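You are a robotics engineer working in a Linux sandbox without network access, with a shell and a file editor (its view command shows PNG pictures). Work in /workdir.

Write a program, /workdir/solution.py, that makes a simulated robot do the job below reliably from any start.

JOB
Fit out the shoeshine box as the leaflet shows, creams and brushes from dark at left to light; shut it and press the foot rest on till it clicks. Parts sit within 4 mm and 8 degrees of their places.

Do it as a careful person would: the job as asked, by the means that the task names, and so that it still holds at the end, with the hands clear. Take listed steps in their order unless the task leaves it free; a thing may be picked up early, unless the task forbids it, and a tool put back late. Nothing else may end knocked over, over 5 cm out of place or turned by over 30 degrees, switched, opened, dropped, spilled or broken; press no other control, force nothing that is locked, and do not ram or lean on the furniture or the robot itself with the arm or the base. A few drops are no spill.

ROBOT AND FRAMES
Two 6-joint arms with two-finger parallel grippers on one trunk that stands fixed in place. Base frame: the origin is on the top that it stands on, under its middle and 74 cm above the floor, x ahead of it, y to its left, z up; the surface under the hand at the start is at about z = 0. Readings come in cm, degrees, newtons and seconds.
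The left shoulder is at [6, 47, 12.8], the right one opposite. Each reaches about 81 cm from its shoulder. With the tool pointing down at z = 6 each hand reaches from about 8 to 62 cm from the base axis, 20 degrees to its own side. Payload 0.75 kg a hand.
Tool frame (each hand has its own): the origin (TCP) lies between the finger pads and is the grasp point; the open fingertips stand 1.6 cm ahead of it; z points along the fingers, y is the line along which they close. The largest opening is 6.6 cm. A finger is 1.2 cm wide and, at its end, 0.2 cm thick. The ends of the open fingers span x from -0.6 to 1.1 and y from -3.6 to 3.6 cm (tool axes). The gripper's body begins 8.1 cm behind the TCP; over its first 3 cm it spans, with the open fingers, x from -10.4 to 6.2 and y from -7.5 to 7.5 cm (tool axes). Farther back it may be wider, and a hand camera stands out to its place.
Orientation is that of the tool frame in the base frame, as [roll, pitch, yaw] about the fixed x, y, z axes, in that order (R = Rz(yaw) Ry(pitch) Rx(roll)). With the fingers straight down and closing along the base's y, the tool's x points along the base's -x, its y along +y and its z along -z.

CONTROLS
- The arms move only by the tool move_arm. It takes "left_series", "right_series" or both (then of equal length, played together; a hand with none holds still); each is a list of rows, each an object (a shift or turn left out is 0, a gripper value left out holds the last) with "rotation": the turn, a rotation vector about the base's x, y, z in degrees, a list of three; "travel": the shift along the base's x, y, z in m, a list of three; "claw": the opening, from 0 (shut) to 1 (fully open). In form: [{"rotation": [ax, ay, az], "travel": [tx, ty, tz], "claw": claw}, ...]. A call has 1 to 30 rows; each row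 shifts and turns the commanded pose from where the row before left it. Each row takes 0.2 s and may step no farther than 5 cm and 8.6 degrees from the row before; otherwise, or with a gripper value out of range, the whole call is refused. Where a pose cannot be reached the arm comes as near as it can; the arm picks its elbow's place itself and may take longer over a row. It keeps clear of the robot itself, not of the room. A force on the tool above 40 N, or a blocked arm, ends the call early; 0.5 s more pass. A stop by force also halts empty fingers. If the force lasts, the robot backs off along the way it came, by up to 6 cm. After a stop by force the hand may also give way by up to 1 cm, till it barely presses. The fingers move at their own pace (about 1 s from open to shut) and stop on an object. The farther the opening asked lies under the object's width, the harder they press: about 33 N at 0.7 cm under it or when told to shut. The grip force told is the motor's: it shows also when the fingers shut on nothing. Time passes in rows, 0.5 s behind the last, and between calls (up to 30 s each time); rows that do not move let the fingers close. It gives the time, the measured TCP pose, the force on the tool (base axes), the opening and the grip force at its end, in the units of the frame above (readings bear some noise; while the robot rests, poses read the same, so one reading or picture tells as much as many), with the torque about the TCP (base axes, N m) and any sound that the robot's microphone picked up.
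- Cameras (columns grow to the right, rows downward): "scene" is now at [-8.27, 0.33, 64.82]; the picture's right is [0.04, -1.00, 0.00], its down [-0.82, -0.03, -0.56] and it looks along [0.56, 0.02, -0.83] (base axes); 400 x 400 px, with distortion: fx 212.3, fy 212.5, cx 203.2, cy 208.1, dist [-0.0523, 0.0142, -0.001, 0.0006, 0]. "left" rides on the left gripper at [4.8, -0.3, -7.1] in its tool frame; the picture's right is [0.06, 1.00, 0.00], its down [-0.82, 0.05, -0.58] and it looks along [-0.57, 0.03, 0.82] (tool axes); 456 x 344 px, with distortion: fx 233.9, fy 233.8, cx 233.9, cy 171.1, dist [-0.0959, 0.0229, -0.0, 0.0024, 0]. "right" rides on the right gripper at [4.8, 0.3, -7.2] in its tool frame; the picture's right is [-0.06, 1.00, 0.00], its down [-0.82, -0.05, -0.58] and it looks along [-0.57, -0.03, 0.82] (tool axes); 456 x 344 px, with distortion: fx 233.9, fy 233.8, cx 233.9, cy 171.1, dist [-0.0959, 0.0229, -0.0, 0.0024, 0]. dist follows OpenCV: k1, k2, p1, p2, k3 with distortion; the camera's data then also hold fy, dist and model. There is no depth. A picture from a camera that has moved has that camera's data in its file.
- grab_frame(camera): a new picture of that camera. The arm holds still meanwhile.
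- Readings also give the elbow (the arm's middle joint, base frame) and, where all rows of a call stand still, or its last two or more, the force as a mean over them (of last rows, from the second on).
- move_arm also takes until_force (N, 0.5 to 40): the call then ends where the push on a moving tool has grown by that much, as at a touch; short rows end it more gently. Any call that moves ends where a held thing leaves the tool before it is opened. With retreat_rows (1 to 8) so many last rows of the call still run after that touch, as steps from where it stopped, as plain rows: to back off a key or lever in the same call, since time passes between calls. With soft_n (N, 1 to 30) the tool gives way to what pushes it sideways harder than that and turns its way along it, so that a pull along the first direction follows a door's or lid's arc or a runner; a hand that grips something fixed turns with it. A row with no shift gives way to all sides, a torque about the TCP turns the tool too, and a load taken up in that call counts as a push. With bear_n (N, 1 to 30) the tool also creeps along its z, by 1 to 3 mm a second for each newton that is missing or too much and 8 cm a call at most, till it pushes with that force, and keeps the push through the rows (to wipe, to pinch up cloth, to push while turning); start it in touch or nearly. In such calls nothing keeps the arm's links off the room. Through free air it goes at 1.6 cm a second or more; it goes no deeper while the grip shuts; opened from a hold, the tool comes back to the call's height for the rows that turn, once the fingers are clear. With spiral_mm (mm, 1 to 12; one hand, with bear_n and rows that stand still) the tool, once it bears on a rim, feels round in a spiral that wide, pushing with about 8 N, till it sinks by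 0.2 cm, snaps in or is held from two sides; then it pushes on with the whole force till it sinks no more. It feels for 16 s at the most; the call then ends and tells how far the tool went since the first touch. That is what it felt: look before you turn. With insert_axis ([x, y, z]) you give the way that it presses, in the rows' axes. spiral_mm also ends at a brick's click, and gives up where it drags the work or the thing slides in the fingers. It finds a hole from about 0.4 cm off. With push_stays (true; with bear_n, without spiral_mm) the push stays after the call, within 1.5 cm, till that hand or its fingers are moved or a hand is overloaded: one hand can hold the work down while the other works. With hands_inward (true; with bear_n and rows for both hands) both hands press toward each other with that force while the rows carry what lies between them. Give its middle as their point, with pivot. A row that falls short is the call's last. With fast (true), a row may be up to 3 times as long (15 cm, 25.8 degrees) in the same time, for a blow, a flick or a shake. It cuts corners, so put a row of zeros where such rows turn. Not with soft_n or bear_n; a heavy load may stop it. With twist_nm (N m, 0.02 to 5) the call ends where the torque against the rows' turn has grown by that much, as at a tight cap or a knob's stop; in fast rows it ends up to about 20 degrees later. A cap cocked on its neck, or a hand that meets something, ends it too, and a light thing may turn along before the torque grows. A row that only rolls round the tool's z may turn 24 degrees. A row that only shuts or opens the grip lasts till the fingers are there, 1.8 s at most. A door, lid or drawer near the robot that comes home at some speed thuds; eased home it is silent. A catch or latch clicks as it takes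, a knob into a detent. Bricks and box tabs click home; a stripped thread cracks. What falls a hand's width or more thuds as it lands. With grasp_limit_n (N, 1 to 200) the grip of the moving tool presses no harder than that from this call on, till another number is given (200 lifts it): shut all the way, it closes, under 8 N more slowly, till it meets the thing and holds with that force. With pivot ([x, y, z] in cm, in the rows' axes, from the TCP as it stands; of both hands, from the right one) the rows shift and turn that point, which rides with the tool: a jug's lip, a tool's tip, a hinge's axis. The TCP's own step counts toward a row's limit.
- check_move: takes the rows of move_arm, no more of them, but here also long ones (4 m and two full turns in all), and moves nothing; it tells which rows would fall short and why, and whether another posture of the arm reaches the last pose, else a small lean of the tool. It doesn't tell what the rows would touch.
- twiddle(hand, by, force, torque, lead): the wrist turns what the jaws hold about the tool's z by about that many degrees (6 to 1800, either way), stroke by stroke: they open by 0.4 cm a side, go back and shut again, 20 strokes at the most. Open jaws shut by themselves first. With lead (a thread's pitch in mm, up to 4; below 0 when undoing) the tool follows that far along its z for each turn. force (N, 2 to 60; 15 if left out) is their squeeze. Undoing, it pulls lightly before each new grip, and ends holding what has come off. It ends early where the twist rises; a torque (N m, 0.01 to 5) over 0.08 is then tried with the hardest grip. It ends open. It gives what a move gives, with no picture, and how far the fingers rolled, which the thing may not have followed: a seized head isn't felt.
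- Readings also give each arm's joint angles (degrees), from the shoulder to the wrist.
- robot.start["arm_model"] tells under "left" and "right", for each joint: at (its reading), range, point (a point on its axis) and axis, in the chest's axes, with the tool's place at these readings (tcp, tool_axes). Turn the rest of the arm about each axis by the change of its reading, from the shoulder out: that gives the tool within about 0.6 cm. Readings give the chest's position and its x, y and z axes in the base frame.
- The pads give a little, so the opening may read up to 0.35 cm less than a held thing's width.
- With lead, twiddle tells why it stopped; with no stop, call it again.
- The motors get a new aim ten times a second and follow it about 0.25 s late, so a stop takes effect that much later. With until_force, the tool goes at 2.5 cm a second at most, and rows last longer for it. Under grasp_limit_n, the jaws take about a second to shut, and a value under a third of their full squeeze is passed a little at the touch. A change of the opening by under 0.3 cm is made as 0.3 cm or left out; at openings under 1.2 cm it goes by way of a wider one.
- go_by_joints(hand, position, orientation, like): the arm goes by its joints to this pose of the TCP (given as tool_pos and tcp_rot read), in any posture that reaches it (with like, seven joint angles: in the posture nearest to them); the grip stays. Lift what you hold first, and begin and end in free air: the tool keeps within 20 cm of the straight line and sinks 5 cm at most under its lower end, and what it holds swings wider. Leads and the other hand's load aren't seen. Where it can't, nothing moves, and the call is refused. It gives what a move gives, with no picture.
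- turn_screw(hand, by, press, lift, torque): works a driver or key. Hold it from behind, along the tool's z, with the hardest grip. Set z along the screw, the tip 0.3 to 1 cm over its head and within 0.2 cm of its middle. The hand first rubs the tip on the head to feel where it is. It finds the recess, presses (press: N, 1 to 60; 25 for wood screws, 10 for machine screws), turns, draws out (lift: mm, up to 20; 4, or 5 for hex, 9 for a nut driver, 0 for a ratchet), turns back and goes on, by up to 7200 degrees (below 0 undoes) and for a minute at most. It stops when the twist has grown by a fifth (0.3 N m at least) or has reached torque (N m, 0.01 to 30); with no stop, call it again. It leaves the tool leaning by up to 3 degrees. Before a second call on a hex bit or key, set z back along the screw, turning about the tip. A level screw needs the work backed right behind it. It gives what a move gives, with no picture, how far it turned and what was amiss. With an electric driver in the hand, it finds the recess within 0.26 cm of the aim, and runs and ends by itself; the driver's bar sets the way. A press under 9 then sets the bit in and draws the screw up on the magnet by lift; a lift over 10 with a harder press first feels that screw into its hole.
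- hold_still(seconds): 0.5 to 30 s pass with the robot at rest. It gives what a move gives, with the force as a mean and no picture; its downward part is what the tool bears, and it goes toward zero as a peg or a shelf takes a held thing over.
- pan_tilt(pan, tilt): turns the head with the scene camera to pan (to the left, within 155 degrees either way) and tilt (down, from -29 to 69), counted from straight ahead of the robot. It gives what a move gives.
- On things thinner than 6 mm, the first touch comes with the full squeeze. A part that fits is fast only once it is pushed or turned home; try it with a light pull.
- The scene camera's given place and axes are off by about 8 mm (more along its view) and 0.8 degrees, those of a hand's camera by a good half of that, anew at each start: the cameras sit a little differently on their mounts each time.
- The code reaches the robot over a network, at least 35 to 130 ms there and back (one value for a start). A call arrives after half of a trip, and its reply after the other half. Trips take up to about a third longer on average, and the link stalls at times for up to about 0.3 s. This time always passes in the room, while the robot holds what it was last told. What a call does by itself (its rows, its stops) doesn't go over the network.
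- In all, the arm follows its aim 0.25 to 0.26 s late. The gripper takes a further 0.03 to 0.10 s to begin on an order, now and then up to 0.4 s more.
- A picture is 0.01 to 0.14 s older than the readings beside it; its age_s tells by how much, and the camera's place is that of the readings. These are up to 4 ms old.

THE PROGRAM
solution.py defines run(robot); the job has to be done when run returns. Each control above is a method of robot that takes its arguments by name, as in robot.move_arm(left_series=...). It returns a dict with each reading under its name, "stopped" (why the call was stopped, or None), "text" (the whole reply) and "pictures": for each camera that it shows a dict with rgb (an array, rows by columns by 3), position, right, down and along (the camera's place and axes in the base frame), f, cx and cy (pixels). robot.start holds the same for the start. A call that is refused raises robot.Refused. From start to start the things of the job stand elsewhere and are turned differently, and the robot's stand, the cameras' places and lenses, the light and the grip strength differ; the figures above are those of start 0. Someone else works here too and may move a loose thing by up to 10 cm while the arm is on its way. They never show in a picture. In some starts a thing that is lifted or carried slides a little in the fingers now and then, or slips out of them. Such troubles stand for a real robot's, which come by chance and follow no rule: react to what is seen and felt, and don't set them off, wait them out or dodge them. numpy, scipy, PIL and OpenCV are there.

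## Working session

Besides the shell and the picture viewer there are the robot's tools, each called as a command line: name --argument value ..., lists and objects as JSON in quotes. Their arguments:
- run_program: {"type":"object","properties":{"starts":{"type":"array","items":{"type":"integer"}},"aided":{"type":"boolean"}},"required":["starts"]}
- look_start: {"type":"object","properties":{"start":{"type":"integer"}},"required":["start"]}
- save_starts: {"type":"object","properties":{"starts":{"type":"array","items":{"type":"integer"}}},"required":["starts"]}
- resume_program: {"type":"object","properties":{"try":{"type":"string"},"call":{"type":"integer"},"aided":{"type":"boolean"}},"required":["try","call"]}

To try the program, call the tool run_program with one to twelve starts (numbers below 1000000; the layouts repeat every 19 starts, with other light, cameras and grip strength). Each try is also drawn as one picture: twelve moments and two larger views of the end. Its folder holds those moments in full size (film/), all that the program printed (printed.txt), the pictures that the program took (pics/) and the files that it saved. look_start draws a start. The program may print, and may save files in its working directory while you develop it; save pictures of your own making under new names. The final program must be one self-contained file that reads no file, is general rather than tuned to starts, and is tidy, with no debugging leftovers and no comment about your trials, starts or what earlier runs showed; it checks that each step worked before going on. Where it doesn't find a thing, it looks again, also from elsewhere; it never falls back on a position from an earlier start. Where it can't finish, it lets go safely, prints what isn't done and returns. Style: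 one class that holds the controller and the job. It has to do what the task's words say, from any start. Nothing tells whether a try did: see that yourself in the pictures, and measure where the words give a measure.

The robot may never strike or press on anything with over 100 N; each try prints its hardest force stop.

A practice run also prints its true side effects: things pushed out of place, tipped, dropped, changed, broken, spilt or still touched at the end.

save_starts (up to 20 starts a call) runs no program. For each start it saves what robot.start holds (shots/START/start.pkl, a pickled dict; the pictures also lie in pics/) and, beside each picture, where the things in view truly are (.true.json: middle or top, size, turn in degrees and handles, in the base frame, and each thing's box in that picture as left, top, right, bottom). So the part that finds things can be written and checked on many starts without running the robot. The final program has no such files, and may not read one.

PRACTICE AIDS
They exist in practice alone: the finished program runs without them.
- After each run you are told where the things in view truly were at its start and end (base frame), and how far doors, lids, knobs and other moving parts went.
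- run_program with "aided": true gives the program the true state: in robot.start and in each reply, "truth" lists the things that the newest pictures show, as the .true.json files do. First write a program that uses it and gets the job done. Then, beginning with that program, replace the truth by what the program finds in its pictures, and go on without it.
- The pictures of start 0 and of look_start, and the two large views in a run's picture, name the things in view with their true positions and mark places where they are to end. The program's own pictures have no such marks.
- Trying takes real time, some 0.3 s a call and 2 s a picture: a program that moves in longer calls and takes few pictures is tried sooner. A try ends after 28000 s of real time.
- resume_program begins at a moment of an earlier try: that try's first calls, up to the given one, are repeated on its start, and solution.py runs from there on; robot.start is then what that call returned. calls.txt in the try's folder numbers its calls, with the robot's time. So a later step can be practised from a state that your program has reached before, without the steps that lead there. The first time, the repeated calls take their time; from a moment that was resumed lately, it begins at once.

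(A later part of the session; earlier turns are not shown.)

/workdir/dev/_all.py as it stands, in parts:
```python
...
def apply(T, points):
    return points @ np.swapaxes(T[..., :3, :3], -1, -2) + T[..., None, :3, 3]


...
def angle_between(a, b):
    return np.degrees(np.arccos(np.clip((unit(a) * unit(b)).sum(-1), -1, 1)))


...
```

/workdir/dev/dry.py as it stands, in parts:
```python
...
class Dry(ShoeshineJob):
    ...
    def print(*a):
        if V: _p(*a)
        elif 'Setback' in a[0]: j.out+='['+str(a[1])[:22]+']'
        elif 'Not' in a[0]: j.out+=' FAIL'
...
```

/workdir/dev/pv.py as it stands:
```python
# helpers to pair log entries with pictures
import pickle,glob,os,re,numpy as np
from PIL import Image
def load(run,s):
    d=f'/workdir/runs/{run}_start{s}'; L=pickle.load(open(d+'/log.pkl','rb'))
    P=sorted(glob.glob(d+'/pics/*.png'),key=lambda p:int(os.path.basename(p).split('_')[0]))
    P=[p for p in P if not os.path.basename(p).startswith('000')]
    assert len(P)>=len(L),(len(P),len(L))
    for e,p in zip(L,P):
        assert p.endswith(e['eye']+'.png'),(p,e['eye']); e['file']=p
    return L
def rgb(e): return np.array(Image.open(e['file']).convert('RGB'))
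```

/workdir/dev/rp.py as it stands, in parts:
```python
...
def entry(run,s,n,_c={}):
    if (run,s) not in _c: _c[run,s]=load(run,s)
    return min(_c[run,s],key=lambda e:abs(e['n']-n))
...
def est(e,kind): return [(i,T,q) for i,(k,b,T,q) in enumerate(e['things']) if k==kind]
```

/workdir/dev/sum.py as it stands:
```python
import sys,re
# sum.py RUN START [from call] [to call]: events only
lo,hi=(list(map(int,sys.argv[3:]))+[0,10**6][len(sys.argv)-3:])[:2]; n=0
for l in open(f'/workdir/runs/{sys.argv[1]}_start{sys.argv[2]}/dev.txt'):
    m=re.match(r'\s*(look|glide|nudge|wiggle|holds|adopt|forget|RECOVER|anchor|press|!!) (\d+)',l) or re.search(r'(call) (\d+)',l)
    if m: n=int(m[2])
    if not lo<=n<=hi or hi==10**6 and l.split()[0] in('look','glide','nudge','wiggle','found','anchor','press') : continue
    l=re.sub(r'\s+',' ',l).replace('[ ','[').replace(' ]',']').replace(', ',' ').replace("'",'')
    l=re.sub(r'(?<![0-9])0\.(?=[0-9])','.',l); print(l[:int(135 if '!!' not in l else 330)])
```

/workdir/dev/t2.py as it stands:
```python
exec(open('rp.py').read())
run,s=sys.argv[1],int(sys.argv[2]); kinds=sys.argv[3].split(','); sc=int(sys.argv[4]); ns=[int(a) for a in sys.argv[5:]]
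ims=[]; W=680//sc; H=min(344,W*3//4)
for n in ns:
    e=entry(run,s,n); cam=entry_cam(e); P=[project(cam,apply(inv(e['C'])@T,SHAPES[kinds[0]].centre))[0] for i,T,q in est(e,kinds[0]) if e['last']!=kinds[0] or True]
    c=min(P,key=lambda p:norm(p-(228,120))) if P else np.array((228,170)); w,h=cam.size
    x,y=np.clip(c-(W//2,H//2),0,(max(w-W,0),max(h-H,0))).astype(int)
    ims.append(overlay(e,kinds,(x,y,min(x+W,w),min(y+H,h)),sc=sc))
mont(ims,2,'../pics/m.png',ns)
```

View /workdir/pics/m1.png

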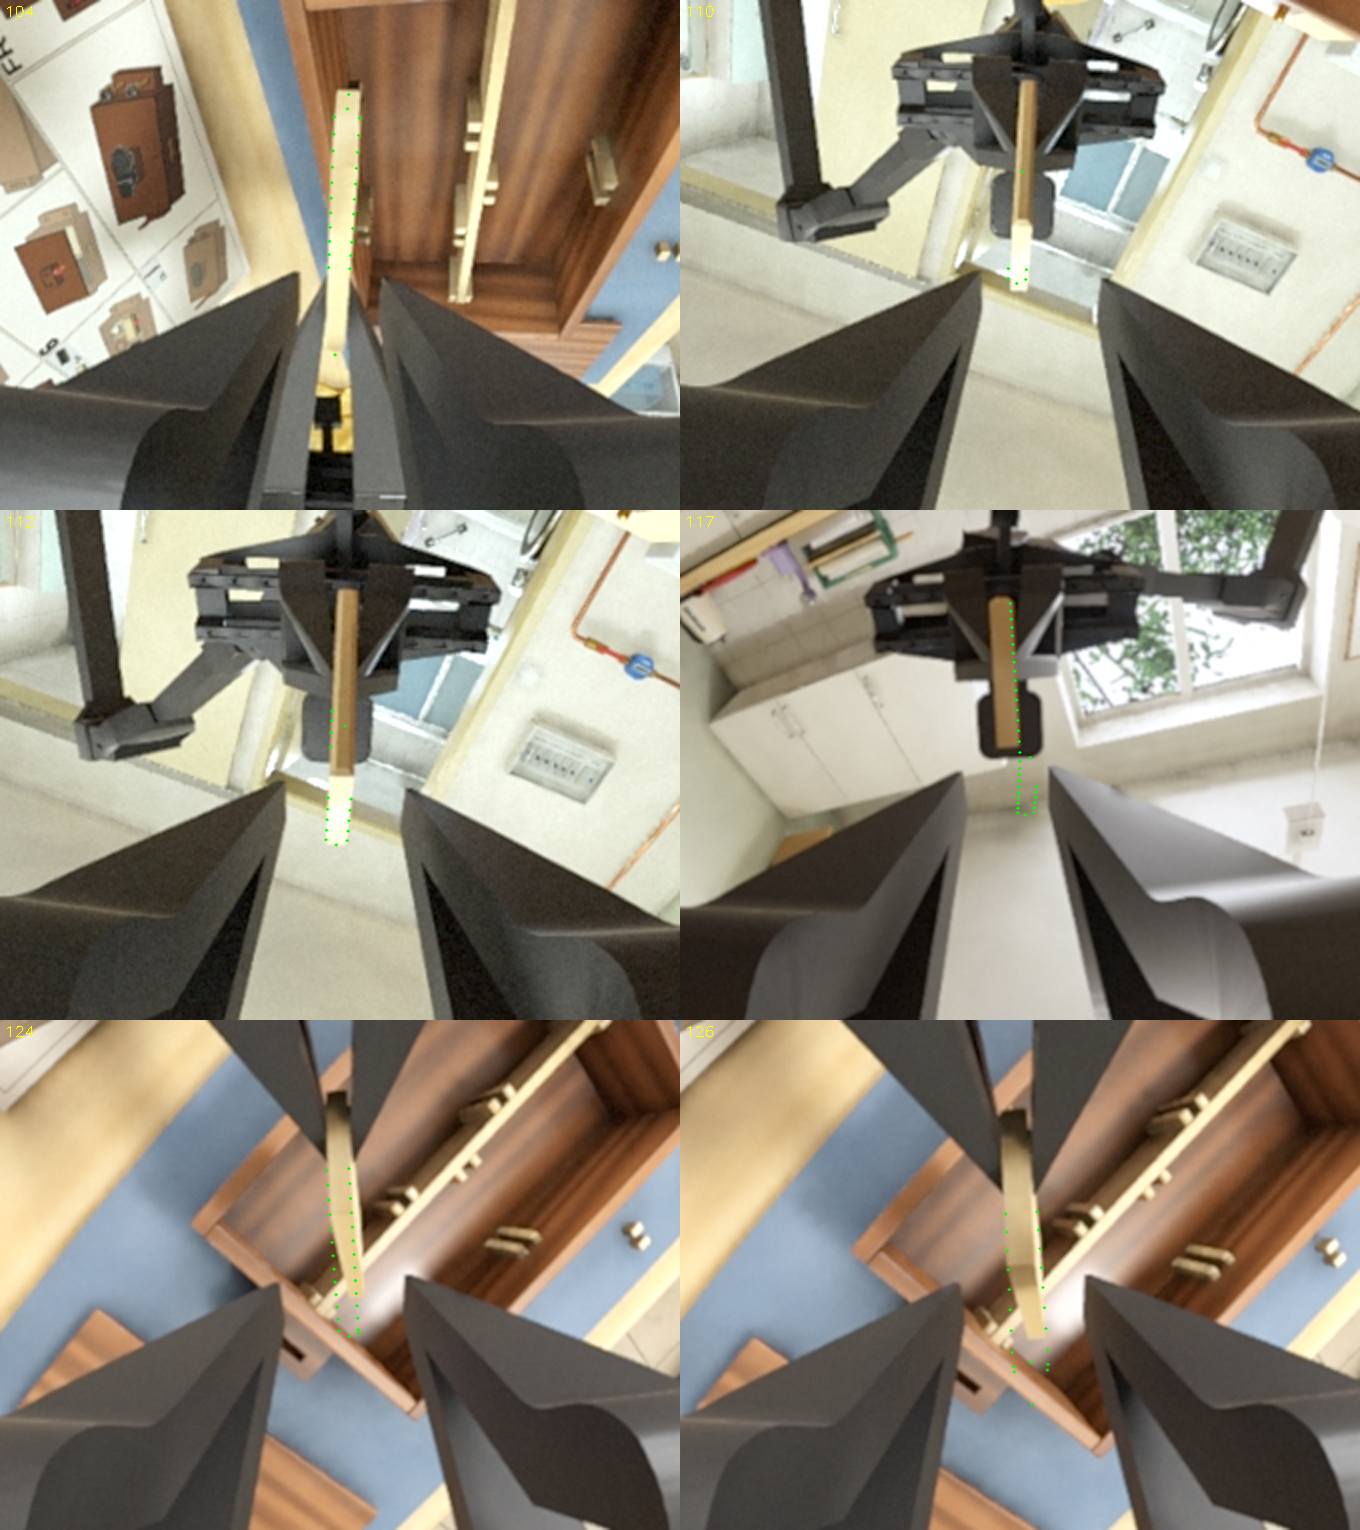

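View /workdir/pics/m.png

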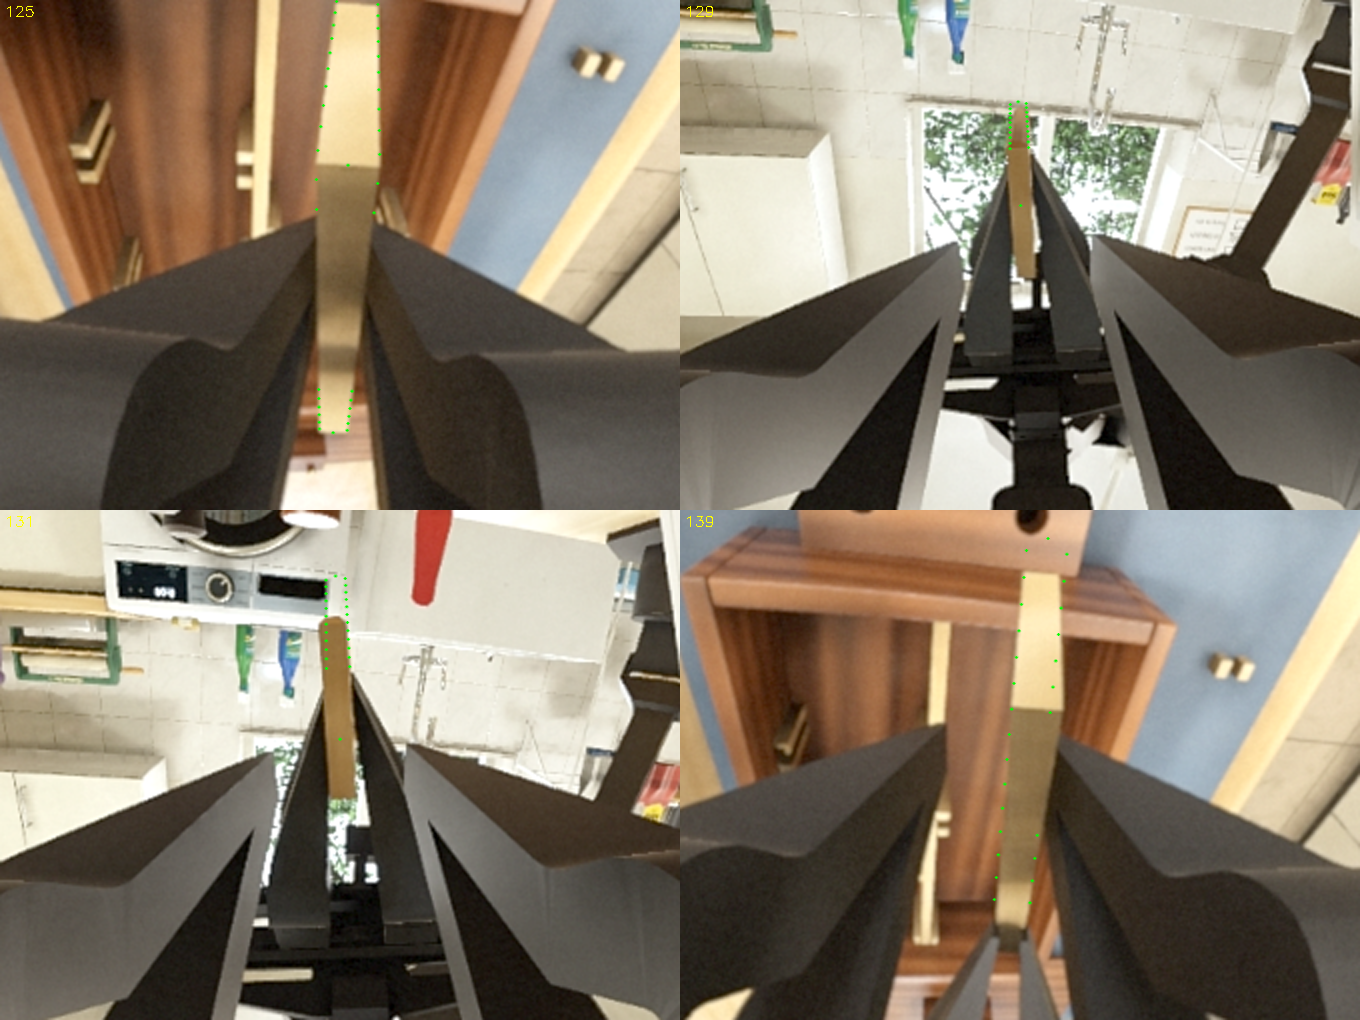

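```bash
cd /workdir; python3 dev/sum.py 018 27 | awk '/STEP 4/{f=1} f' | cut -c1-200 | head -75
```

```text
STEP 4 black cream call 273 clock 474.9 cpu 62 
 plan left 8.68 p[46.2 33.1 4.4] z[-0. -0. -1.] cam[.8 .5 -0.] [-19. 21. 98. -0. 61. 129.] 
 holds 285 left width 4.44 miss [.01 -.02 -.16 -.48 -.19 .28] 
 way 6.65 p[0. -.5 3.3] z[-.01 0. -1.] cam[-0. 1. 0.] -> p[.2 -.1 1.3] z[-.48 .13 .87] cam[.8 -.2 .5] at [42. 6. 17. -42. -65. -46.] 
 plan right 6.65 p[41.4 6.7 17.7] z[-.41 .88 -.24] cam[-.3 .1 1.] [40. 51. 48. 78. 74. 75.] 
 holds 299 right width 4.49 miss [.01 .06 -.13 -.01 -.23 -.26] 
 way 4.28 p[.2 -.1 1.4] z[-.52 .15 .84] cam[.8 -.2 .5] -> p[.3 1.1 4.] z[-.26 -.97 0.] cam[0. 0. 1.] at [43. 5. 18. 7. -117. -72.] 
 plan left 4.28 p[40.5 8.6 17.1] z[-.1 -.4 -.91] cam[-.6 .8 -.3] [-40. 24. 71. -22. 75. 18.] 
 holds 313 left width 4.55 miss [-.12 -.05 -.04 -.1 -.26 -.03] 
 way 1.25 p[.3 1. 4.] z[-.26 -.97 -0.] cam[0. -0. 1.] -> p[.3 -.1 5.4] z[0. -0. -1.] cam[-1. .3 -0.] at [41. 9. 14. 32. -13. 17.] 
 plan right 1.25 p[40.9 6.3 18.] z[.12 .55 -.83] cam[-1. -0. -.1] [52. 39. 47. 15. 64. 47.] 
 holds 326 right width 4.58 miss [.06 -.01 -.09 .19 -.07 -.03] 
 put right [0. 0. .1 0. 0. 60.] p[43.4 -8.4 7.1] z[.01 .01 -1.] cam[-.7 -.7 -0.] [46. 40. 59. -0. 80. 1.] 
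 sits True .12 [-.02 -.03 -0. -.05 0. 59.65] 
STEP 5 brown cream call 347 clock 620.4 cpu 79 
 plan left 2.08 p[48.9 38.9 6.3] z[-.18 -.62 -.77] cam[.2 .7 -.6] [5. 30. 88. -37. 81. 124.] 
 holds 356 left width 4.58 miss [-.03 -.05 -.06 .03 .16 -.02] 
 put left [0. 0. .5 -0. -0. -150.] p[43.2 -.4 7.4] z[-.16 -.62 -.77] cam[.2 .7 -.6] [-41. 42. 63. -40. 61. 80.] 
 sits True .10 [-.02 .02 .02 .05 -0. -149.67] 
STEP 6 white cream call 374 clock 663.8 cpu 86 
 plan left 1.13 p[49.1 23.1 6.1] z[-.1 -.33 -.94] cam[-.3 -.9 .3] [-21. 30. 81. -21. 69. -86.] 
 holds 384 left width 4.58 miss [-.01 .03 .05 .03 .13 .06] 
 put left [0. 0. .5 -0. -0. -135.] p[42.3 7.2 7.4] z[.34 .09 -.94] cam[.9 .2 .4] [-55. 35. 70. 21. 69. 103.] 
 sits True .33 [-.08 -.05 .02 .03 .02 -134.46] 
STEP 7 black brush call 404 clock 717.3 cpu 97 
 plan left 4.66 p[63.2 41.1 4.] z[0. -.77 -.64] cam[0. -.6 .8] [9. 58. 45. -49. 89. -74.] 
 holds 414 left width 3.91 miss [-.04 -.01 .03 .07 .16 .1] 
 !! 415 move_arm stopped in row 6 (left hand): the held thing left the tool; the commanded pose is now the measured one stopped in row 6 (left hand): the held thing left the tool; the commanded pose i
 forget 415 black brush [63. 37.1 4.3 -.2 -.5 .3] 
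## Setback: the black brush has slipped out of the fingers 
 at take_in < send < drive < lift < pick_up < do_step < work 
RECOVER 415 
 adopt 421 left black brush [64.9 38.3 2.2 .6 -80.5 .6] q.59 g2.8 sh1.00 sc68 
STEP 7 black brush call 423 clock 762.2 cpu 101 
 plan left 8.81 p[63.4 39.1 3.2] z[.01 -.87 -.5] cam[-.2 .5 -.9] [9. 62. 45. -59. 89. 98.] 
 !! 433 move_arm stopped in row 4 (left hand): the force on the tool passed its limit at 41 N (the readings are from after the stop); the commanded pose is now the measured one stopped in row 4 (left 
## Setback: the left arm was stopped: stopped in row 4 (left hand): the force on the tool passed its limit at 41 N (the readings are fr
 at send < nudge < take_hold < pick_up < do_step < work 
RECOVER 433 
STEP 7 black brush call 437 clock 790.3 cpu 106 
 plan left 8.84 p[62.9 41.8 3.5] z[-0. -.75 -.66] cam[-.2 .6 -.7] [10. 58. 45. -48. 89. 94.] 
 adopt 441 left cream brush [54. 36.8 .9 .2 0. 179.6] q.49 g2.8 sh.99 sc64 
## Setback: not where it was: cream brush dauber lid 
 at check_scene < take_hold < pick_up < do_step < work 
RECOVER 441 
 !! 446 move_arm None left hand out of reach approached as far as the arm can: row 11 (row 11: joint 6 at its end (1 is at the shoulder); short by .7 cm and 2.0 degrees) [[.8 .3 2.0] [.1 .4 -.4]] 
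## Setback: the left arm was stopped: out of reach 
 at send < drive < travel < go_and_see < take_stock < recover < work 
RECOVER 446 
STEP 7 black brush call 451 clock 823.7 cpu 115 
 plan left 8.75 p[62.3 41.7 3.4] z[.04 -.85 -.52] cam[-.2 .5 -.8] [12. 58. 52. -58. 88. 100.] 
 adopt 455 left black brush [66.9 35.8 1.4 -38.9 -74.4 -49.6] q.51 g.6 sh.80 sc21 
## Setback: not where it was: black brush 
 at check_scene < take_hold < pick_up < do_step < work 
RECOVER 455 
 adopt 460 left black brush [65.3 38. 1.5 3.4 -80.7 -.1] q.65 g2.8 sh.94 sc87 
 forget 460 black brush [65.3 38. 1.5 3.4 -80.7 -.1] 
 adopt 460 left black brush [63.2 37.9 4.1 -.6 179.4 .8] q.61 g2.7 sh1.00 sc78 
STEP 7 black brush call 462 clock 843.6 cpu 120 
## Setback: no way to get the black brush to its place 
 at pick_up < do_step < work 
RECOVER 462 
STEP 7 black brush call 466 clock 851.2 cpu 122 
## Setback: no way to get the black brush to its place 
 at pick_up < do_step < work 
RECOVER 466 
STEP 7 black brush call 470 clock 859.0 cpu 125 
## Setback: no way to get the black brush to its place 
 at pick_up < do_step < work 
RECOVER 470 
STEP 7 black brush call 474 clock 866.3 cpu 127 
## Setback: no way to get the black brush to its place 
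 at pick_up < do_step < work 
## Not in place: black brush cream brush lid foot rest dauber dauber shoe horn 
END 475 871.3 129 
```

View /workdir/runs/018_start27/film.png

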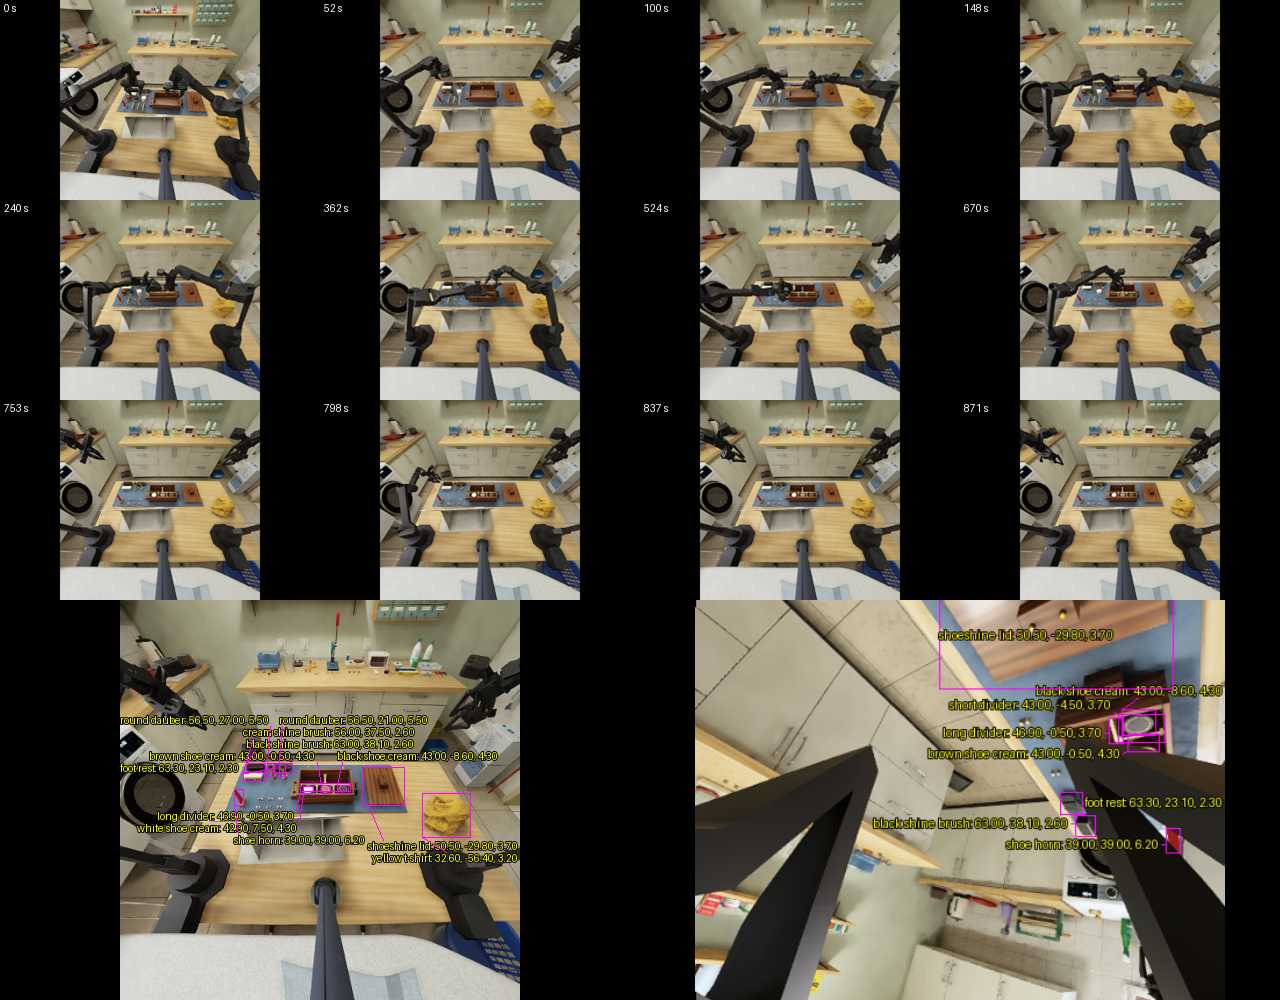

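```bash
cd /workdir; grep -l "left the tool" runs/*/dev.txt runs/*/printed.txt runs/*/calls.txt 2>/dev/null; ls runs | tr '\n' ' '; echo; python3 dev/sum.py 018 32 | awk '/STEP 1 /{f=1} f' | grep -v "^ at\|^ way\|^ holds" | cut -c1-150 | head -120
```

```text
runs/018_start18/dev.txt
runs/018_start27/dev.txt
002_start1 003_start0 004_start0 005_start0 006_start0 007_start0 008_start0 008_start1 008_start2 009_start0 009_start1 009_start2 010_start3 010_start4 011_start2 011_start5 012_start0 013_start0 013_start1 013_start2 013_start3 014_start0 014_start1 014_start2 014_start3 014_start4 014_start5 015_start1 015_start2 015_start3 015_start4 015_start5 015_start6 015_start7 015_start8 016_start10 016_start9 017_start11 017_start12 017_start13 017_start14 017_start15 017_start16 018_start17 018_start18 018_start19 018_start21 018_start27 018_start32 
STEP 1 short divider call 81 clock 147.1 cpu 23 
 plan left 7.95 p[38.7 25.8 4.1] z[.34 -0. -.94] cam[-.9 0. -.3] [-39. 8. 121. 21. 37. -54.] 
 plan right 5.79 p[47.2 5.4 17.4] z[.25 .95 -.2] cam[-0. .2 1.] [43. 35. 80. 107. 33. 58.] 
 plan left 3.18 p[41.6 2.9 23.1] z[-.29 -.94 .18] cam[-.2 -.1 -1.] [-32. 35. 83. -106. 83. 111.] 
 plan right .37 p[39.9 -2.5 18.2] z[.03 .39 -.92] cam[-.4 -.8 -.4] [48. 29. 61. 15. 73. -18.] 
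 put right [0. 0. .1 0. 0. 0.] p[42.6 -4.7 4.9] z[.18 -0. -.98] cam[-1. 0. -.2] [52. 42. 61. -8. 71. 55.] 
 felt True h .22 box [46.57 -.83 -.43] 
 sits True .20 [-.1 .02 .09 .05 1.1 .07] 
STEP 2 short divider call 163 clock 299.5 cpu 37 
 plan left .67 p[38.5 20.8 4.8] z[.5 -.01 -.87] cam[-.9 0. -.5] [-49. 10. 119. 39. 36. -78.] 
 put left [0. 0. 1.5 0. 0. 0.] p[42.5 3.2 7.] z[.5 -0. -.87] cam[-.9 0. -.5] [-59. 36. 71. 30. 59. -71.] 
 felt True h 3.29 box [46.57 -.87 -.5] 
 sits True .22 [.09 .02 .11 -.04 -1.49 -.31] 
STEP 3 short divider call 202 clock 360.4 cpu 43 
 plan left 5.18 p[42.3 30.9 4.5] z[-.5 -.04 -.87] cam[-.9 -.1 .5] [-18. 34. 81. -11. 93. -20.] 
 plan right 1.16 p[40.2 -3.6 18.7] z[-.02 .33 -.94] cam[.2 .9 .3] [47. 31. 56. 14. 80. 147.] 
 put right [0. 0. 1.5 0. 0. 0.] p[48.3 -.8 6.7] z[.5 -.01 -.86] cam[.9 -0. .5] [55. 49. 48. -27. 67. -117.] 
 plan left 3.56 p[40.6 10.3 16.9] z[-.05 -1. -.08] cam[.1 -.1 1.] [-25. 22. 109. -102. 70. -52.] 
 plan right .91 p[40.8 -3.5 17.3] z[.39 .02 -.92] cam[-0. 1. 0.] [58. 32. 57. -19. 78. 148.] 
 plan left 3.60 p[40.9 1.9 18.5] z[-.08 -.9 -.43] cam[.1 -.4 .9] [-37. 24. 87. -73. 53. -88.] 
 plan right .92 p[40.8 -3. 17.5] z[.39 .02 -.92] cam[-0. 1. 0.] [58. 33. 55. -19. 79. 148.] 
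 plan left 4.23 p[47.5 .5 19.2] z[-.16 -.96 -.21] cam[.4 .1 -.9] [-31. 39. 67. -84. 66. 126.] 
 forget 311 short divider [45.3 31.6 5.1 -88.5 18.9 -19.2] 
## Setback: no good hold on the short divider 
RECOVER 313 
 adopt 318 left short divider [44.6 30.5 4.3 -88.4 18.8 -18.6] q.64 g2.5 sh1.00 sc43 
 forget 324 short divider [44.6 30.5 4.4 -88.4 18.9 -18.4] 
 adopt 324 left short divider [44.6 30.5 4.4 -88.4 19. -18.9] q.72 g2.4 sh1.00 sc60 
 forget 330 short divider [44.6 30.5 4.5 -88.5 19. -18.7] 
 adopt 330 left short divider [46.2 34.2 4.4 88.6 -18.1 -18.3] q.68 g2.5 sh1.00 sc47 
 forget 336 short divider [46.3 34.2 4.4 88.9 -18.4 -18.7] 
 adopt 336 left short divider [44.7 30.5 4.4 24.6 113.8 114.1] q.73 g2.4 sh1.00 sc61 
 forget 342 short divider [44.6 30.5 4.5 24.6 114.2 114.] 
 adopt 342 left short divider [44.6 30.5 4.5 -88.8 18.7 -18.5] q.70 g2.6 sh1.00 sc61 
 forget 348 short divider [44.6 30.5 4.5 -88.5 18.9 -18.6] 
 adopt 348 left short divider [44.7 30.5 4.4 -88.4 19.2 -19.1] q.74 g2.3 sh1.00 sc51 
 adopt 352 left short divider [46.2 34.1 4.6 -23.8 -114.3 114.5] q.67 g2.6 sh1.00 sc56 
 forget 354 short divider [46.3 34.2 4.6 -23.8 -114.3 114.2] 
 adopt 354 left short divider [44.7 30.5 4.4 24.9 113.7 113.9] q.72 g2.4 sh1.00 sc49 
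 forget 360 short divider [44.7 30.5 4.4 24.6 113.9 114.1] 
 adopt 360 left short divider [44.8 30.4 4.4 22.3 115.4 115.4] q.69 g2.3 sh1.00 sc45 
 forget 366 short divider [44.7 30.5 4.5 23.9 114.6 114.6] 
 adopt 366 left short divider [44.7 30.5 4.4 24. 114.3 114.5] q.73 g2.3 sh1.00 sc50 
 forget 372 short divider [44.7 30.5 4.5 24.5 114.3 114.2] 
 adopt 372 left short divider [46.3 34.1 4.5 88.6 -18.6 -18.8] q.72 g2.4 sh1.00 sc61 
 forget 378 short divider [46.3 34.2 4.5 88.7 -18.6 -18.9] 
 adopt 378 left short divider [46.3 34.1 4.4 -23.7 -114.1 114.3] q.71 g2.3 sh1.00 sc47 
 forget 384 short divider [46.3 34.2 4.4 -23.8 -113.9 114.1] 
 adopt 384 left short divider [46.3 34.2 4.4 -23.9 -114. 114.2] q.68 g2.5 sh1.00 sc46 
 forget 390 short divider [46.3 34.1 4.5 -24. -113.8 114.1] 
 adopt 390 left short divider [44.7 30.5 4.5 -88.9 19.1 -18.8] q.66 g2.6 sh1.00 sc54 
 forget 396 short divider [44.7 30.5 4.5 -88.7 19. -18.6] 
 adopt 396 left short divider [44.7 30.5 4.4 -88.4 19.1 -18.9] q.72 g2.3 sh1.00 sc60 
 forget 402 short divider [44.7 30.5 4.4 -88.4 19.2 -18.8] 
 adopt 402 left short divider [46.4 34.1 4.4 88.4 -19.6 -19.8] q.63 g2.4 sh1.00 sc37 
 forget 408 short divider [46.4 34.1 4.4 88.7 -18.9 -19.2] 
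 adopt 408 left short divider [44.7 30.5 4.4 -88.4 19.2 -19.1] q.73 g2.3 sh1.00 sc62 
 forget 414 short divider [44.7 30.5 4.5 -88.5 19.2 -18.9] 
 adopt 414 left short divider [46.4 34.1 4.4 88.3 -20.4 -20.5] q.71 g2.3 sh1.00 sc47 
 forget 420 short divider [46.4 34.2 4.4 88.6 -19.3 -19.6] 
 adopt 420 left short divider [46.4 34.2 4.4 88.6 -18.7 -18.8] q.62 g2.6 sh1.00 sc36 
## Setback: not found: short divider 
RECOVER 420 
 adopt 422 scene short divider [44.6 30.5 4.4 24. 114.2 114.] q.66 g2.1 sh.99 sc12 
 forget 428 short divider [44.7 30.5 4.4 24.5 114.4 114.] 
 adopt 428 left short divider [44.8 30.5 4.3 24.3 114.1 114.3] q.63 g2.5 sh1.00 sc46 
 forget 434 short divider [44.7 30.5 4.4 24.5 113.9 114.3] 
 adopt 434 left short divider [44.8 30.5 4.4 23.7 114.6 114.6] q.68 g2.6 sh1.00 sc47 
 forget 440 short divider [44.8 30.5 4.4 24.2 114.2 114.4] 
 adopt 440 left short divider [44.8 30.5 4.5 -88.8 18.6 -18.3] q.69 g2.5 sh1.00 sc47 
 forget 446 short divider [44.8 30.5 4.4 -88.5 18.7 -18.5] 
 adopt 446 left short divider [44.8 30.5 4.4 24.4 113.9 114.1] q.71 g2.4 sh1.00 sc59 
 forget 452 short divider [44.8 30.5 4.4 24.5 114.2 114.1] 
 adopt 452 left short divider [46.4 34.1 4.4 -24.7 -113.7 113.5] q.71 g2.3 sh1.00 sc59 
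 adopt 454 left short divider [44.7 30.5 4.5 -88.6 18.9 -18.9] q.71 g2.3 sh1.00 sc59 
 forget 458 short divider [44.8 30.5 4.4 -88.5 18.8 -18.5] 
 adopt 458 left short divider [46.4 34.1 4.3 -24. -114.1 114.] q.64 g2.5 sh1.00 sc48 
 forget 464 short divider [46.4 34.2 4.4 -24.1 -113.7 113.8] 
 adopt 464 left short divider [44.8 30.5 4.5 -88.6 18.8 -18.6] q.72 g2.3 sh1.00 sc49 
 forget 470 short divider [44.8 30.5 4.5 -88.4 19. -18.7] 
 adopt 470 left short divider [46.4 34.1 4.4 -25.2 -113.4 113.1] q.74 g2.3 sh1.00 sc51 
 forget 476 short divider [46.4 34.2 4.4 -24.5 -113.4 113.7] 
 adopt 476 left short divider [44.8 30.5 4.4 -88.6 19.2 -18.9] q.69 g2.6 sh1.00 sc47 
 forget 482 short divider [44.8 30.5 4.4 -88.6 19. -18.6] 
 adopt 482 left short divider [46.4 34.2 4.4 -23.9 -114. 114.1] q.68 g2.6 sh1.00 sc46 
 forget 488 short divider [46.4 34.2 4.5 -24.4 -113.7 113.7] 
 adopt 488 left short divider [44.7 30.5 4.4 26.4 112.7 112.8] q.69 g2.3 sh1.00 sc45 
 adopt 490 left short divider [46.4 34.1 4.5 88.5 -19.1 -19.1] q.67 g2.6 sh1.00 sc55 
 forget 494 short divider [46.4 34.2 4.5 88.7 -18.9 -19.1] 
 adopt 494 left short divider [44.7 30.5 4.5 25.2 113.5 113.6] q.72 g2.3 sh1.00 sc49 
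 forget 500 short divider [44.8 30.5 4.5 24.8 113.8 114.] 
 adopt 500 left short divider [44.8 30.5 4.4 -88.5 18.9 -18.7] q.73 g2.3 sh1.00 sc62 
 forget 506 short divider [44.8 30.5 4.5 -88.3 19. -18.8] 
 adopt 506 left short divider [46.4 34.2 4.4 -24.3 -114. 113.8] q.74 g2.3 sh1.00 sc51 
 forget 512 short divider [46.4 34.2 4.5 -24.2 -114.3 113.6] 
 adopt 512 left short divider [46.4 34.1 4.4 88.6 -18.7 -18.8] q.62 g2.6 sh1.00 sc36 
 forget 518 short divider [46.4 34.2 4.5 88.7 -18.7 -19.] 
 adopt 518 left short divider [46.5 34.2 4.4 -25. -113.4 113.3] q.73 g2.3 sh1.00 sc50 
 forget 524 short divider [46.4 34.2 4.5 -24.6 -113.5 113.6] 
 adopt 524 left short divider [44.7 30.5 4.5 -88.5 19.4 -19.2] q.72 g2.3 sh1.00 sc60 
## Setback: not found: short divider 
RECOVER 526 
 adopt 528 scene short divider [46.3 34.1 4.4 -24.6 -113.8 114.1] q.66 g2.1 sh.99 sc12 
STEP 3 short divider call 532 clock 885.0 cpu 111 
 plan left 3.21 p[45.8 32.7 8.1] z[-.26 -.59 -.77] cam[.3 .7 -.6] [-3. 26. 91. -37. 82. 123.] 
 plan right 1.02 p[40.6 -11.1 16.8] z[-.05 .18 -.98] cam[-.1 1. .2] [42. 25. 67. 10. 83. 123.] 
 put right [0. 0. .1 0. 0. 180.] p[51.6 -1. 5.6] z[.65 -.01 -.76] cam[-.8 0. -.6] [55. 52. 50. -39. 60. 70.] 
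 felt False h 4.03 box [46.68 -.92 -.97] 
 plan left 3.81 p[40.1 8.5 18.9] z[.25 -.97 .07] cam[-.4 -0. .9] [-33. 18. 120. -132. 64. -6.] 
 plan right 1.59 p[40.1 5.7 19.8] z[.15 .78 -.61] cam[.1 .6 .8] [50. 27. 72. 38. 39. 129.] 
 put right [0. 0. 1.5 0. 0. 0.] p[48.9 -.9 7.] z[.65 -.01 -.76] cam[-.8 0. -.7] [57. 47. 57. -40. 59. 74.] 
 felt True h 1.08 box [46.66 -.9 -.91] 
 sits True .16 [-.02 -.02 -.02 -.32 .93 .5] 
STEP 4 black cream call 651 clock 1076.4 cpu 127 
 plan left 8.68 p[48.8 29.9 4.4] z[0. 0. -1.] cam[.8 .6 0.] [-22. 27. 88. 0. 65. 120.] 
 plan right 6.65 p[41.3 6.7 17.4] z[-.42 .88 -.23] cam[-.2 .1 1.] [40. 51. 48. 79. 74. 74.] 
 plan left 4.21 p[47.5 8.4 17.5] z[.9 -.28 -.35] cam[.4 .9 .3] [-54. 18. 103. 98. 35. -7.] 
 plan right 1.24 p[40.7 -9.5 17.8] z[.37 .32 -.87] cam[-.9 -.1 -.4] [49. 12. 89. -5. 50. 43.] 
 put right [0. 0. .5 -0. -0. -120.] p[42.8 -8.8 7.5] z[0. .02 -1.] cam[-.7 -.7 -0.] [46. 38. 62. 1. 79. 2.] 
 sits True .65 [-.18 .07 -0. -.11 -.04 -119.91] 
```

```bash
cd /workdir; python3 dev/sum.py 018 32 210 313 | grep -v "^ at" | cut -c1-140 | head -70
```

```text
 holds 210 left width .55 miss [.02 -.1 .07 -2.72 .4 4.59] 
 look 212 left box None | q .67 [38.63 30.48 4.04 -.04 .74 93.62] bad: [] 
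 way 1.16 p[0. -3.5 3.6] z[-0. .49 -.87] cam[-0. .9 .5] -> p[-0. 2.2 3.6] z[0. -.5 -.87] cam[0. -.9 .5] at [40. -2. 14. 9. 15. 169.] 
 look 214 left box .67 | q .68 [40.1 -2.11 14.75 8.33 15.59 169.28] bad: [] 
 plan right 1.16 p[40.2 -3.6 18.7] z[-.02 .33 -.94] cam[.2 .9 .3] [47. 31. 56. 14. 80. 147.] 
 look 218 right box .64 | q .72 [40.13 -2.28 14.91 8.25 16.61 168.9] bad: [] 
 look 220 right box .67 | q .78 [40.13 -2.24 14.91 8.29 16.54 168.8] bad: [] 
 holds 223 right width .48 miss [-.03 .07 -.03 -.02 -.04 .4] 
 look 226 left box .72 | q .71 [40.1 -2.31 14.51 8.61 17.18 168.69] bad: [] 
 put right [0. 0. 1.5 0. 0. 0.] p[48.3 -.8 6.7] z[.5 -.01 -.86] cam[.9 -0. .5] [55. 49. 48. -27. 67. -117.] 
 look 232 right box .63 | q .82 [.16 .58 9.16 -.74 -.58 1.11] bad: [] 
 look 233 left box .64 | q .58 [.12 .33 8.98 -4.46 .35 .84] bad: [] 
 way 3.56 p[-0. 2.3 3.9] z[.01 -.44 -.9] cam[-0. -.9 .4] -> p[0. -3.5 1.3] z[0. .94 .34] cam[0. -.3 .9] at [41. 8. 15. 5. -39. 171.] 
 look 237 right box .66 | q .61 [40.22 7.68 14.29 6.45 -37.82 172.23] bad: [] 
 plan left 3.56 p[40.6 10.3 16.9] z[-.05 -1. -.08] cam[.1 -.1 1.] [-25. 22. 109. -102. 70. -52.] 
 look 240 left box .68 | q .60 [40.23 7.67 14.54 6.9 -39.29 171.85] bad: [] 
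 look 242 left box .68 | q .76 [40.25 7.66 14.58 7.16 -39.39 171.8] bad: [] 
 holds 244 left width .48 miss [-.06 -.06 .11 -.16 -.13 .33] 
 look 247 right box .68 | q .71 [40.22 7.56 14.68 7.47 -39.09 171.9] bad: [] 
 way .91 p[-0. -3.7 1.3] z[-0. .94 .34] cam[-0. -.3 .9] -> p[0. .9 3.9] z[0. .64 -.77] cam[-0. -.8 -.6] at [42. -0. 15. 32. 58. -157.] 
 look 250 left box .83 | q None [41.65 -.3 15.13 31.27 58.19 -157.24] bad: [] 
 plan right .91 p[40.8 -3.5 17.3] z[.39 .02 -.92] cam[-0. 1. 0.] [58. 32. 57. -19. 78. 148.] 
 look 253 right box .72 | q .61 [41.6 -.59 15.36 31.84 56.12 -157.92] bad: [] 
 look 255 right box .72 | q .62 [41.64 -.57 15.37 32.21 56.32 -157.73] bad: [] 
 holds 260 right width .48 miss [.07 .03 -.02 -.39 .39 .03] 
 look 263 left box .60 | q .62 [41.99 -.77 14.56 32.41 28.07 -169.76] bad: [] 
 way 3.60 p[0. 1.8 4.1] z[-.03 .34 -.94] cam[0. -.9 -.3] -> p[0. -3.5 1.3] z[0. .94 .34] cam[0. -.3 .9] at [40. 0. 15. 7. -67. 162.] 
 look 266 right box .61 | q .33 [40.51 .39 15.05 6.49 -68.25 161.64] bad: [] 
 plan left 3.60 p[40.9 1.9 18.5] z[-.08 -.9 -.43] cam[.1 -.4 .9] [-37. 24. 87. -73. 53. -88.] 
 look 269 left box .71 | q .58 [40.57 .41 15.03 5.1 -66.61 161.58] bad: [] 
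 look 271 left box .71 | q .53 [40.54 .44 15.04 5.25 -66.78 161.69] bad: [] 
 holds 276 left width .48 miss [.31 -.04 -.15 .34 .25 .36] 
 look 279 right box .69 | q .47 [40.4 .59 14.97 5.19 -67.52 161.09] bad: [] 
 way .92 p[-0. -3.2 1.1] z[0. .94 .35] cam[-0. -.4 .9] -> p[0. .9 3.9] z[0. .64 -.77] cam[-0. -.8 -.6] at [42. -0. 15. 32. 58. -157.] 
 look 282 left box .84 | q None [41.58 .15 15.28 30.81 58.63 -157.36] bad: [] 
 plan right .92 p[40.8 -3. 17.5] z[.39 .02 -.92] cam[-0. 1. 0.] [58. 33. 55. -19. 79. 148.] 
 look 285 right box .71 | q .35 [41.43 .04 15.45 31.06 57.32 -158.01] bad: [] 
 look 287 right box .71 | q .00 [41.41 .05 15.46 31.06 57.29 -158.04] bad: [short divider] 
 holds 291 right width .48 miss [.07 -.07 .02 -.19 .51 .04] 
 look 294 left box .61 | q .72 [41.13 .31 16.44 28.7 83.49 -142.71] bad: [] 
 way 4.23 p[0. .5 3.7] z[.01 .88 -.48] cam[0. -.5 -.9] -> p[-0. -3.3 1.1] z[0. .34 .94] cam[0. .9 -.3] at [49. 1. 16. 40. 110. -132.] 
 look 297 right box .64 | q .87 [48.97 .84 16.09 39.81 110.59 -130.91] bad: [] 
 plan left 4.23 p[47.5 .5 19.2] z[-.16 -.96 -.21] cam[.4 .1 -.9] [-31. 39. 67. -84. 66. 126.] 
 look 300 left box .78 | q .78 [48.85 .85 16.14 39.3 110.31 -131.07] bad: [] 
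 look 302 left box .82 | q .84 [48.82 .86 16.17 39.15 110.29 -131.13] bad: [] 
 holds 304 left width .48 miss [-.07 -.09 0. .17 -.11 -.12] 
 look 307 right box .65 | q .59 [48.83 .04 16.21 40.11 97.4 -142.11] bad: [] 
 forget 311 short divider [45.3 31.6 5.1 -88.5 18.9 -19.2] 
## Setback: no good hold on the short divider 
RECOVER 313 
```

```bash
cd /workdir; n=$(grep "^STEP 10" runs/018_start32/dev.txt | head -1 | sed -e 's/.*call \([0-9]*\).*/\1/'); python3 dev/sum.py 018 32 $n $((n+105)) | grep -v "^ at" | cut -c1-150
```

```text
 look 961 left box .69 | q .61 [.03 -.02 -.15 -.39 .26 -179.93] bad: [] 
 sits True .28 [.03 -.02 -.15 -.39 .26 -179.93] 
STEP 10 foot rest call 961 clock 1660.3 cpu 195 
 plan left 7.93 p[63.3 25.5 3.2] z[-.01 -.87 -.5] cam[0. .5 -.9] [-4. 61. 47. -62. 78. 104.] 
 look 964 scene box .66 | None None bad: [] 
 look 965 left box .75 | q .63 [63.26 22.46 .84 .22 -0. -.82] bad: [] 
 look 967 left box .79 | q .68 [63.25 22.46 .84 .27 -.06 -.75] bad: [] 
 holds 970 left width 5.11 miss [-.05 .04 -.01 .08 .12 -.18] 
 look 972 left box .68 | q .73 [63.07 22.49 3.08 .73 .37 -.42] bad: [] 
 way 4.67 p[-0. 3. 2.3] z[-0. -.87 -.5] cam[0. .5 -.9] -> p[0. -2.8 -0.] z[0. .5 .87] cam[0. -.9 .5] at [40. -2. 22. -36. 25. -5.] 
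 look 974 left box None | q .59 [39.87 -1.5 21.88 -33.99 25.12 -4.65] bad: [] 
 plan right 4.67 p[40. -3.9 23.4] z[.34 .87 .36] cam[.3 -.5 .9] [43. 23. 114. 155. 72. 41.] 
 look 977 right box None | q .46 [6.83 .5 9.63 -36.86 -50.95 164.98] bad: [] 
 look 979 right box .54 | q .51 [6.79 .48 9.68 -36.74 -51. 165.2] bad: [] 
 holds 981 right width 4.25 miss [.12 .06 -.03 .09 .08 .23] 
 look 984 left box None | q .67 [6.73 .33 9.68 -36.36 -48.05 166.6] bad: [] 
 way 1.54 p[-0. -2.7 -.1] z[.01 .53 .85] cam[-0. -.8 .5] -> p[-0. .6 2.4] z[0. .87 -.5] cam[0. -.5 -.9] at [41. 6. 16. -74. -5. -13.] 
 look 987 right box .74 | q .55 [6.03 -7.16 3.53 7.01 -104.86 132.35] bad: [] 
 plan left 1.54 p[41.1 8.7 15.5] z[.14 -.3 -.94] cam[-.2 -.9 .3] [-45. 21. 78. -7. 64. -124.] 
 look 990 left box .76 | q .56 [6.09 -7.36 3.46 6.93 -105.33 132.07] bad: [] 
 look 992 left box .80 | q .68 [6.1 -7.4 3.44 6.91 -105.26 132.2] bad: [] 
 holds 997 left width 5.11 miss [.05 -.05 -.16 .08 .47 -.42] 
 look 1000 right box .47 | q .58 [6.21 -7.43 3.24 5.45 -107.17 131.47] bad: [] 
 put left [0. 0. .3 0. 0. 0.] p[46.7 -1.7 14.7] z[-.03 -.88 -.47] cam[0. .5 -.9] [-37. 38. 70. -67. 51. 90.] 
 look 1006 left box None | q .35 [.48 1.02 5.61 3.45 1.39 -1.5] bad: [] 
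 look 1007 right box .59 | q .00 [.47 1.03 5.62 3.39 1.42 -1.52] bad: [foot rest] 
 glide 1008 [.62 .57 2.25 -.49 -.54 -.47] F [2.8 -6.0 12.0] 4.51 
 glide 1009 [.62 .47 2.31 -.52 -.25 -.64] F [3.8 -10.0 8.2] 4.51 
 look 1010 left box None | q .00 [.71 .47 2.35 -.42 -.38 -.72] bad: [foot rest] 
 look 1011 right box .56 | q .00 [.71 .47 2.35 -.44 -.38 -.72] bad: [foot rest] 
 glide 1012 [.6 .41 2.28 .32 -.1 -.77] F [-.6 -4.1 13.0] 4.51 
 nudge 1013 [.58 .46 2.24 .6 .02 -1.] F [-1.3 -5.4 13.9] 4.51 
 wiggle 1014 [.36 .34 1.48 .95 .29 -.37] F [-3.1 -6.7 12.4] 4.4 
 wiggle 1015 [.18 .21 .38 .73 .14 -.15] F [-1.6 -8.2 10.7] 4.18 
 look 1016 left box None | q .00 [.28 .2 .41 .78 .02 -.32] bad: [foot rest] 
 look 1017 right box .57 | q .00 [.27 .23 .4 .76 -.02 -.23] bad: [foot rest] 
 wiggle 1018 [.04 .36 .18 1.18 .38 .02] F [-2.8 -8.9 12.4] 4.18 
 look 1019 left box None | q .40 [.17 .4 .19 3.29 .37 .11] bad: [] 
 look 1020 right box .58 | q .00 [.17 .41 .18 3.29 .36 .16] bad: [foot rest] 
 wiggle 1021 [.04 .2 -.1 3.32 .33 .24] F [.7 -12.3 12.9] 4.11 
 look 1022 left box None | q .47 [.15 .17 .02 1.08 .16 -.07] bad: [] 
 look 1023 right box .58 | q .00 [.15 .18 .02 1.08 .15 -.04] bad: [foot rest] 
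 nudge 1024 [.04 .04 -.08 .32 -.06 .1] F [.6 -12.8 9.0] 4.11 
 felt True h -.05 box [46.55 -.89 -1.17] 
 look 1027 left box None | q .36 [.08 -.11 .12 .02 .79 .2] bad: [] 
 look 1028 right box .58 | q .00 [.07 -.1 .12 .01 .78 .19] bad: [foot rest] 
 sits True .37 [.07 -.1 .12 .01 .78 .19] 
 look 1033 right box .74 | q .00 [.08 -.11 .12 .02 .79 .21] bad: [foot rest] 
 press 1037 [45.89 -1.21 15.59] F [5.7 5.3 .7] 
 press 1038 [45.84 -1.24 15.1] F [4.8 7.1 1.0] 
 press 1039 [45.83 -1.23 14.74] F [5.0 5.2 1.3] 
 press 1040 [45.8 -1.28 14.2] F [4.3 5.6 .2] 
 press 1041 [45.79 -1.27 13.83] F [5.0 6.6 1.5] 
 press 1042 [45.84 -1.21 13.83] F [4.3 4.8 2.8] 
 press 1043 [45.88 -1.22 13.8] F [3.6 3.1 5.1] 
 press 1044 [45.87 -1.23 13.79] F [2.4 3.1 6.9] 
 press 1045 [45.86 -1.23 13.77] F [.4 1.4 8.6] 
 press 1046 [45.9 -1.2 13.78] F [-.2 .5 9.7] 
 press 1047 [45.95 -1.11 13.76] F [-1.7 -.1 12.1] 
 press 1048 [45.99 -1.07 13.75] F [-.8 -.9 12.8] 
 press 1049 [45.83 -1.41 20.95] F [-4.2 -6.3 -1.9] 
## Setback: the foot rest has not clicked 
RECOVER 1049 
 look 1051 scene box .65 | None None bad: [foot rest] 
STEP 10 foot rest call 1051 clock 1815.2 cpu 205 
 look 1054 right box .70 | q .00 [.08 -.11 .12 .01 .79 .21] bad: [foot rest] 
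 look 1056 right box .73 | q .00 [.08 -.11 .12 .01 .79 .21] bad: [foot rest] 
 forget 1056 foot rest [46.6 -.7 12.2 -1. .9 179.5] 
## Setback: the foot rest is not on its seat 
RECOVER 1056 
 look 1058 scene box .67 | None None bad: [] 
 look 1061 left box None | None None bad: [] 
 look 1063 left box .74 | None None bad: [] 
 look 1066 right box .62 | None None bad: [] 
```

```bash
cd /workdir/dev; python3 t2.py 018 32 'foot rest' 2 992 1000 1006 1007 1011 1028; python3 - <<'EOF'
exec(open('rp.py').read())
for n in (984,987,992,1000,1006,1007,1011,1028,1056):
    e=entry('018',32,n); print(n,[{k:v for k,v in t.items() if k not in('name','size','box')} for t in e['truth'] if 'foot' in t['name']],[(apply(T,np.array([0,0,1.35]))[0],round(angle_between(T[:3,2],Z))) for i,T,q in est(e,'foot rest')])
EOF
```

```text
984 [{'centre': [40.9, 0.0, 22.5], 'yaw': 96.0, 'tilt': 43, 'foot_top_z': [17.3, 27.7]}] [(array([40.57, -0.52, 22.75]), 40)]
987 [{'centre': [41.1, 8.0, 15.8], 'yaw': 44.0, 'tilt': 78, 'foot_top_z': [9.7, 22.0]}] [(array([40.93,  7.58, 15.89]), 76)]
992 [{'centre': [41.0, 8.1, 15.8], 'yaw': 44.0, 'tilt': 78, 'foot_top_z': [9.6, 21.9]}] [(array([40.85,  7.82, 15.79]), 77)]
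1000 [{'centre': [40.9, 8.1, 15.6], 'yaw': 45.0, 'tilt': 78, 'foot_top_z': [9.5, 21.8]}] [(array([40.74,  7.84, 15.58]), 78)]
1006 [{'centre': [46.5, -3.3, 17.4], 'yaw': -89.0, 'tilt': 68, 'foot_top_z': [11.6, 23.2]}] [(array([46.2 , -1.94, 18.99]), 4)]
1007 [{'centre': [46.5, -3.3, 17.4], 'yaw': -89.0, 'tilt': 68, 'foot_top_z': [11.6, 23.2]}] [(array([46.22, -1.93, 19.  ]), 4)]
1011 [{'centre': [46.3, -4.0, 16.7], 'yaw': -92.0, 'tilt': 53, 'foot_top_z': [11.4, 22.1]}] [(array([46.03, -1.46, 15.74]), 1)]
1028 [{'centre': [46.8, -7.7, 11.6], 'yaw': -92.0, 'tilt': 28, 'foot_top_z': [7.8, 15.5]}] [(array([46.67, -0.79, 13.51]), 1)]
1056 [{'centre': [46.8, -7.7, 11.6], 'yaw': -92.0, 'tilt': 28, 'foot_top_z': [7.8, 15.5]}] [(array([46.63, -0.64, 13.52]), 1)]
```

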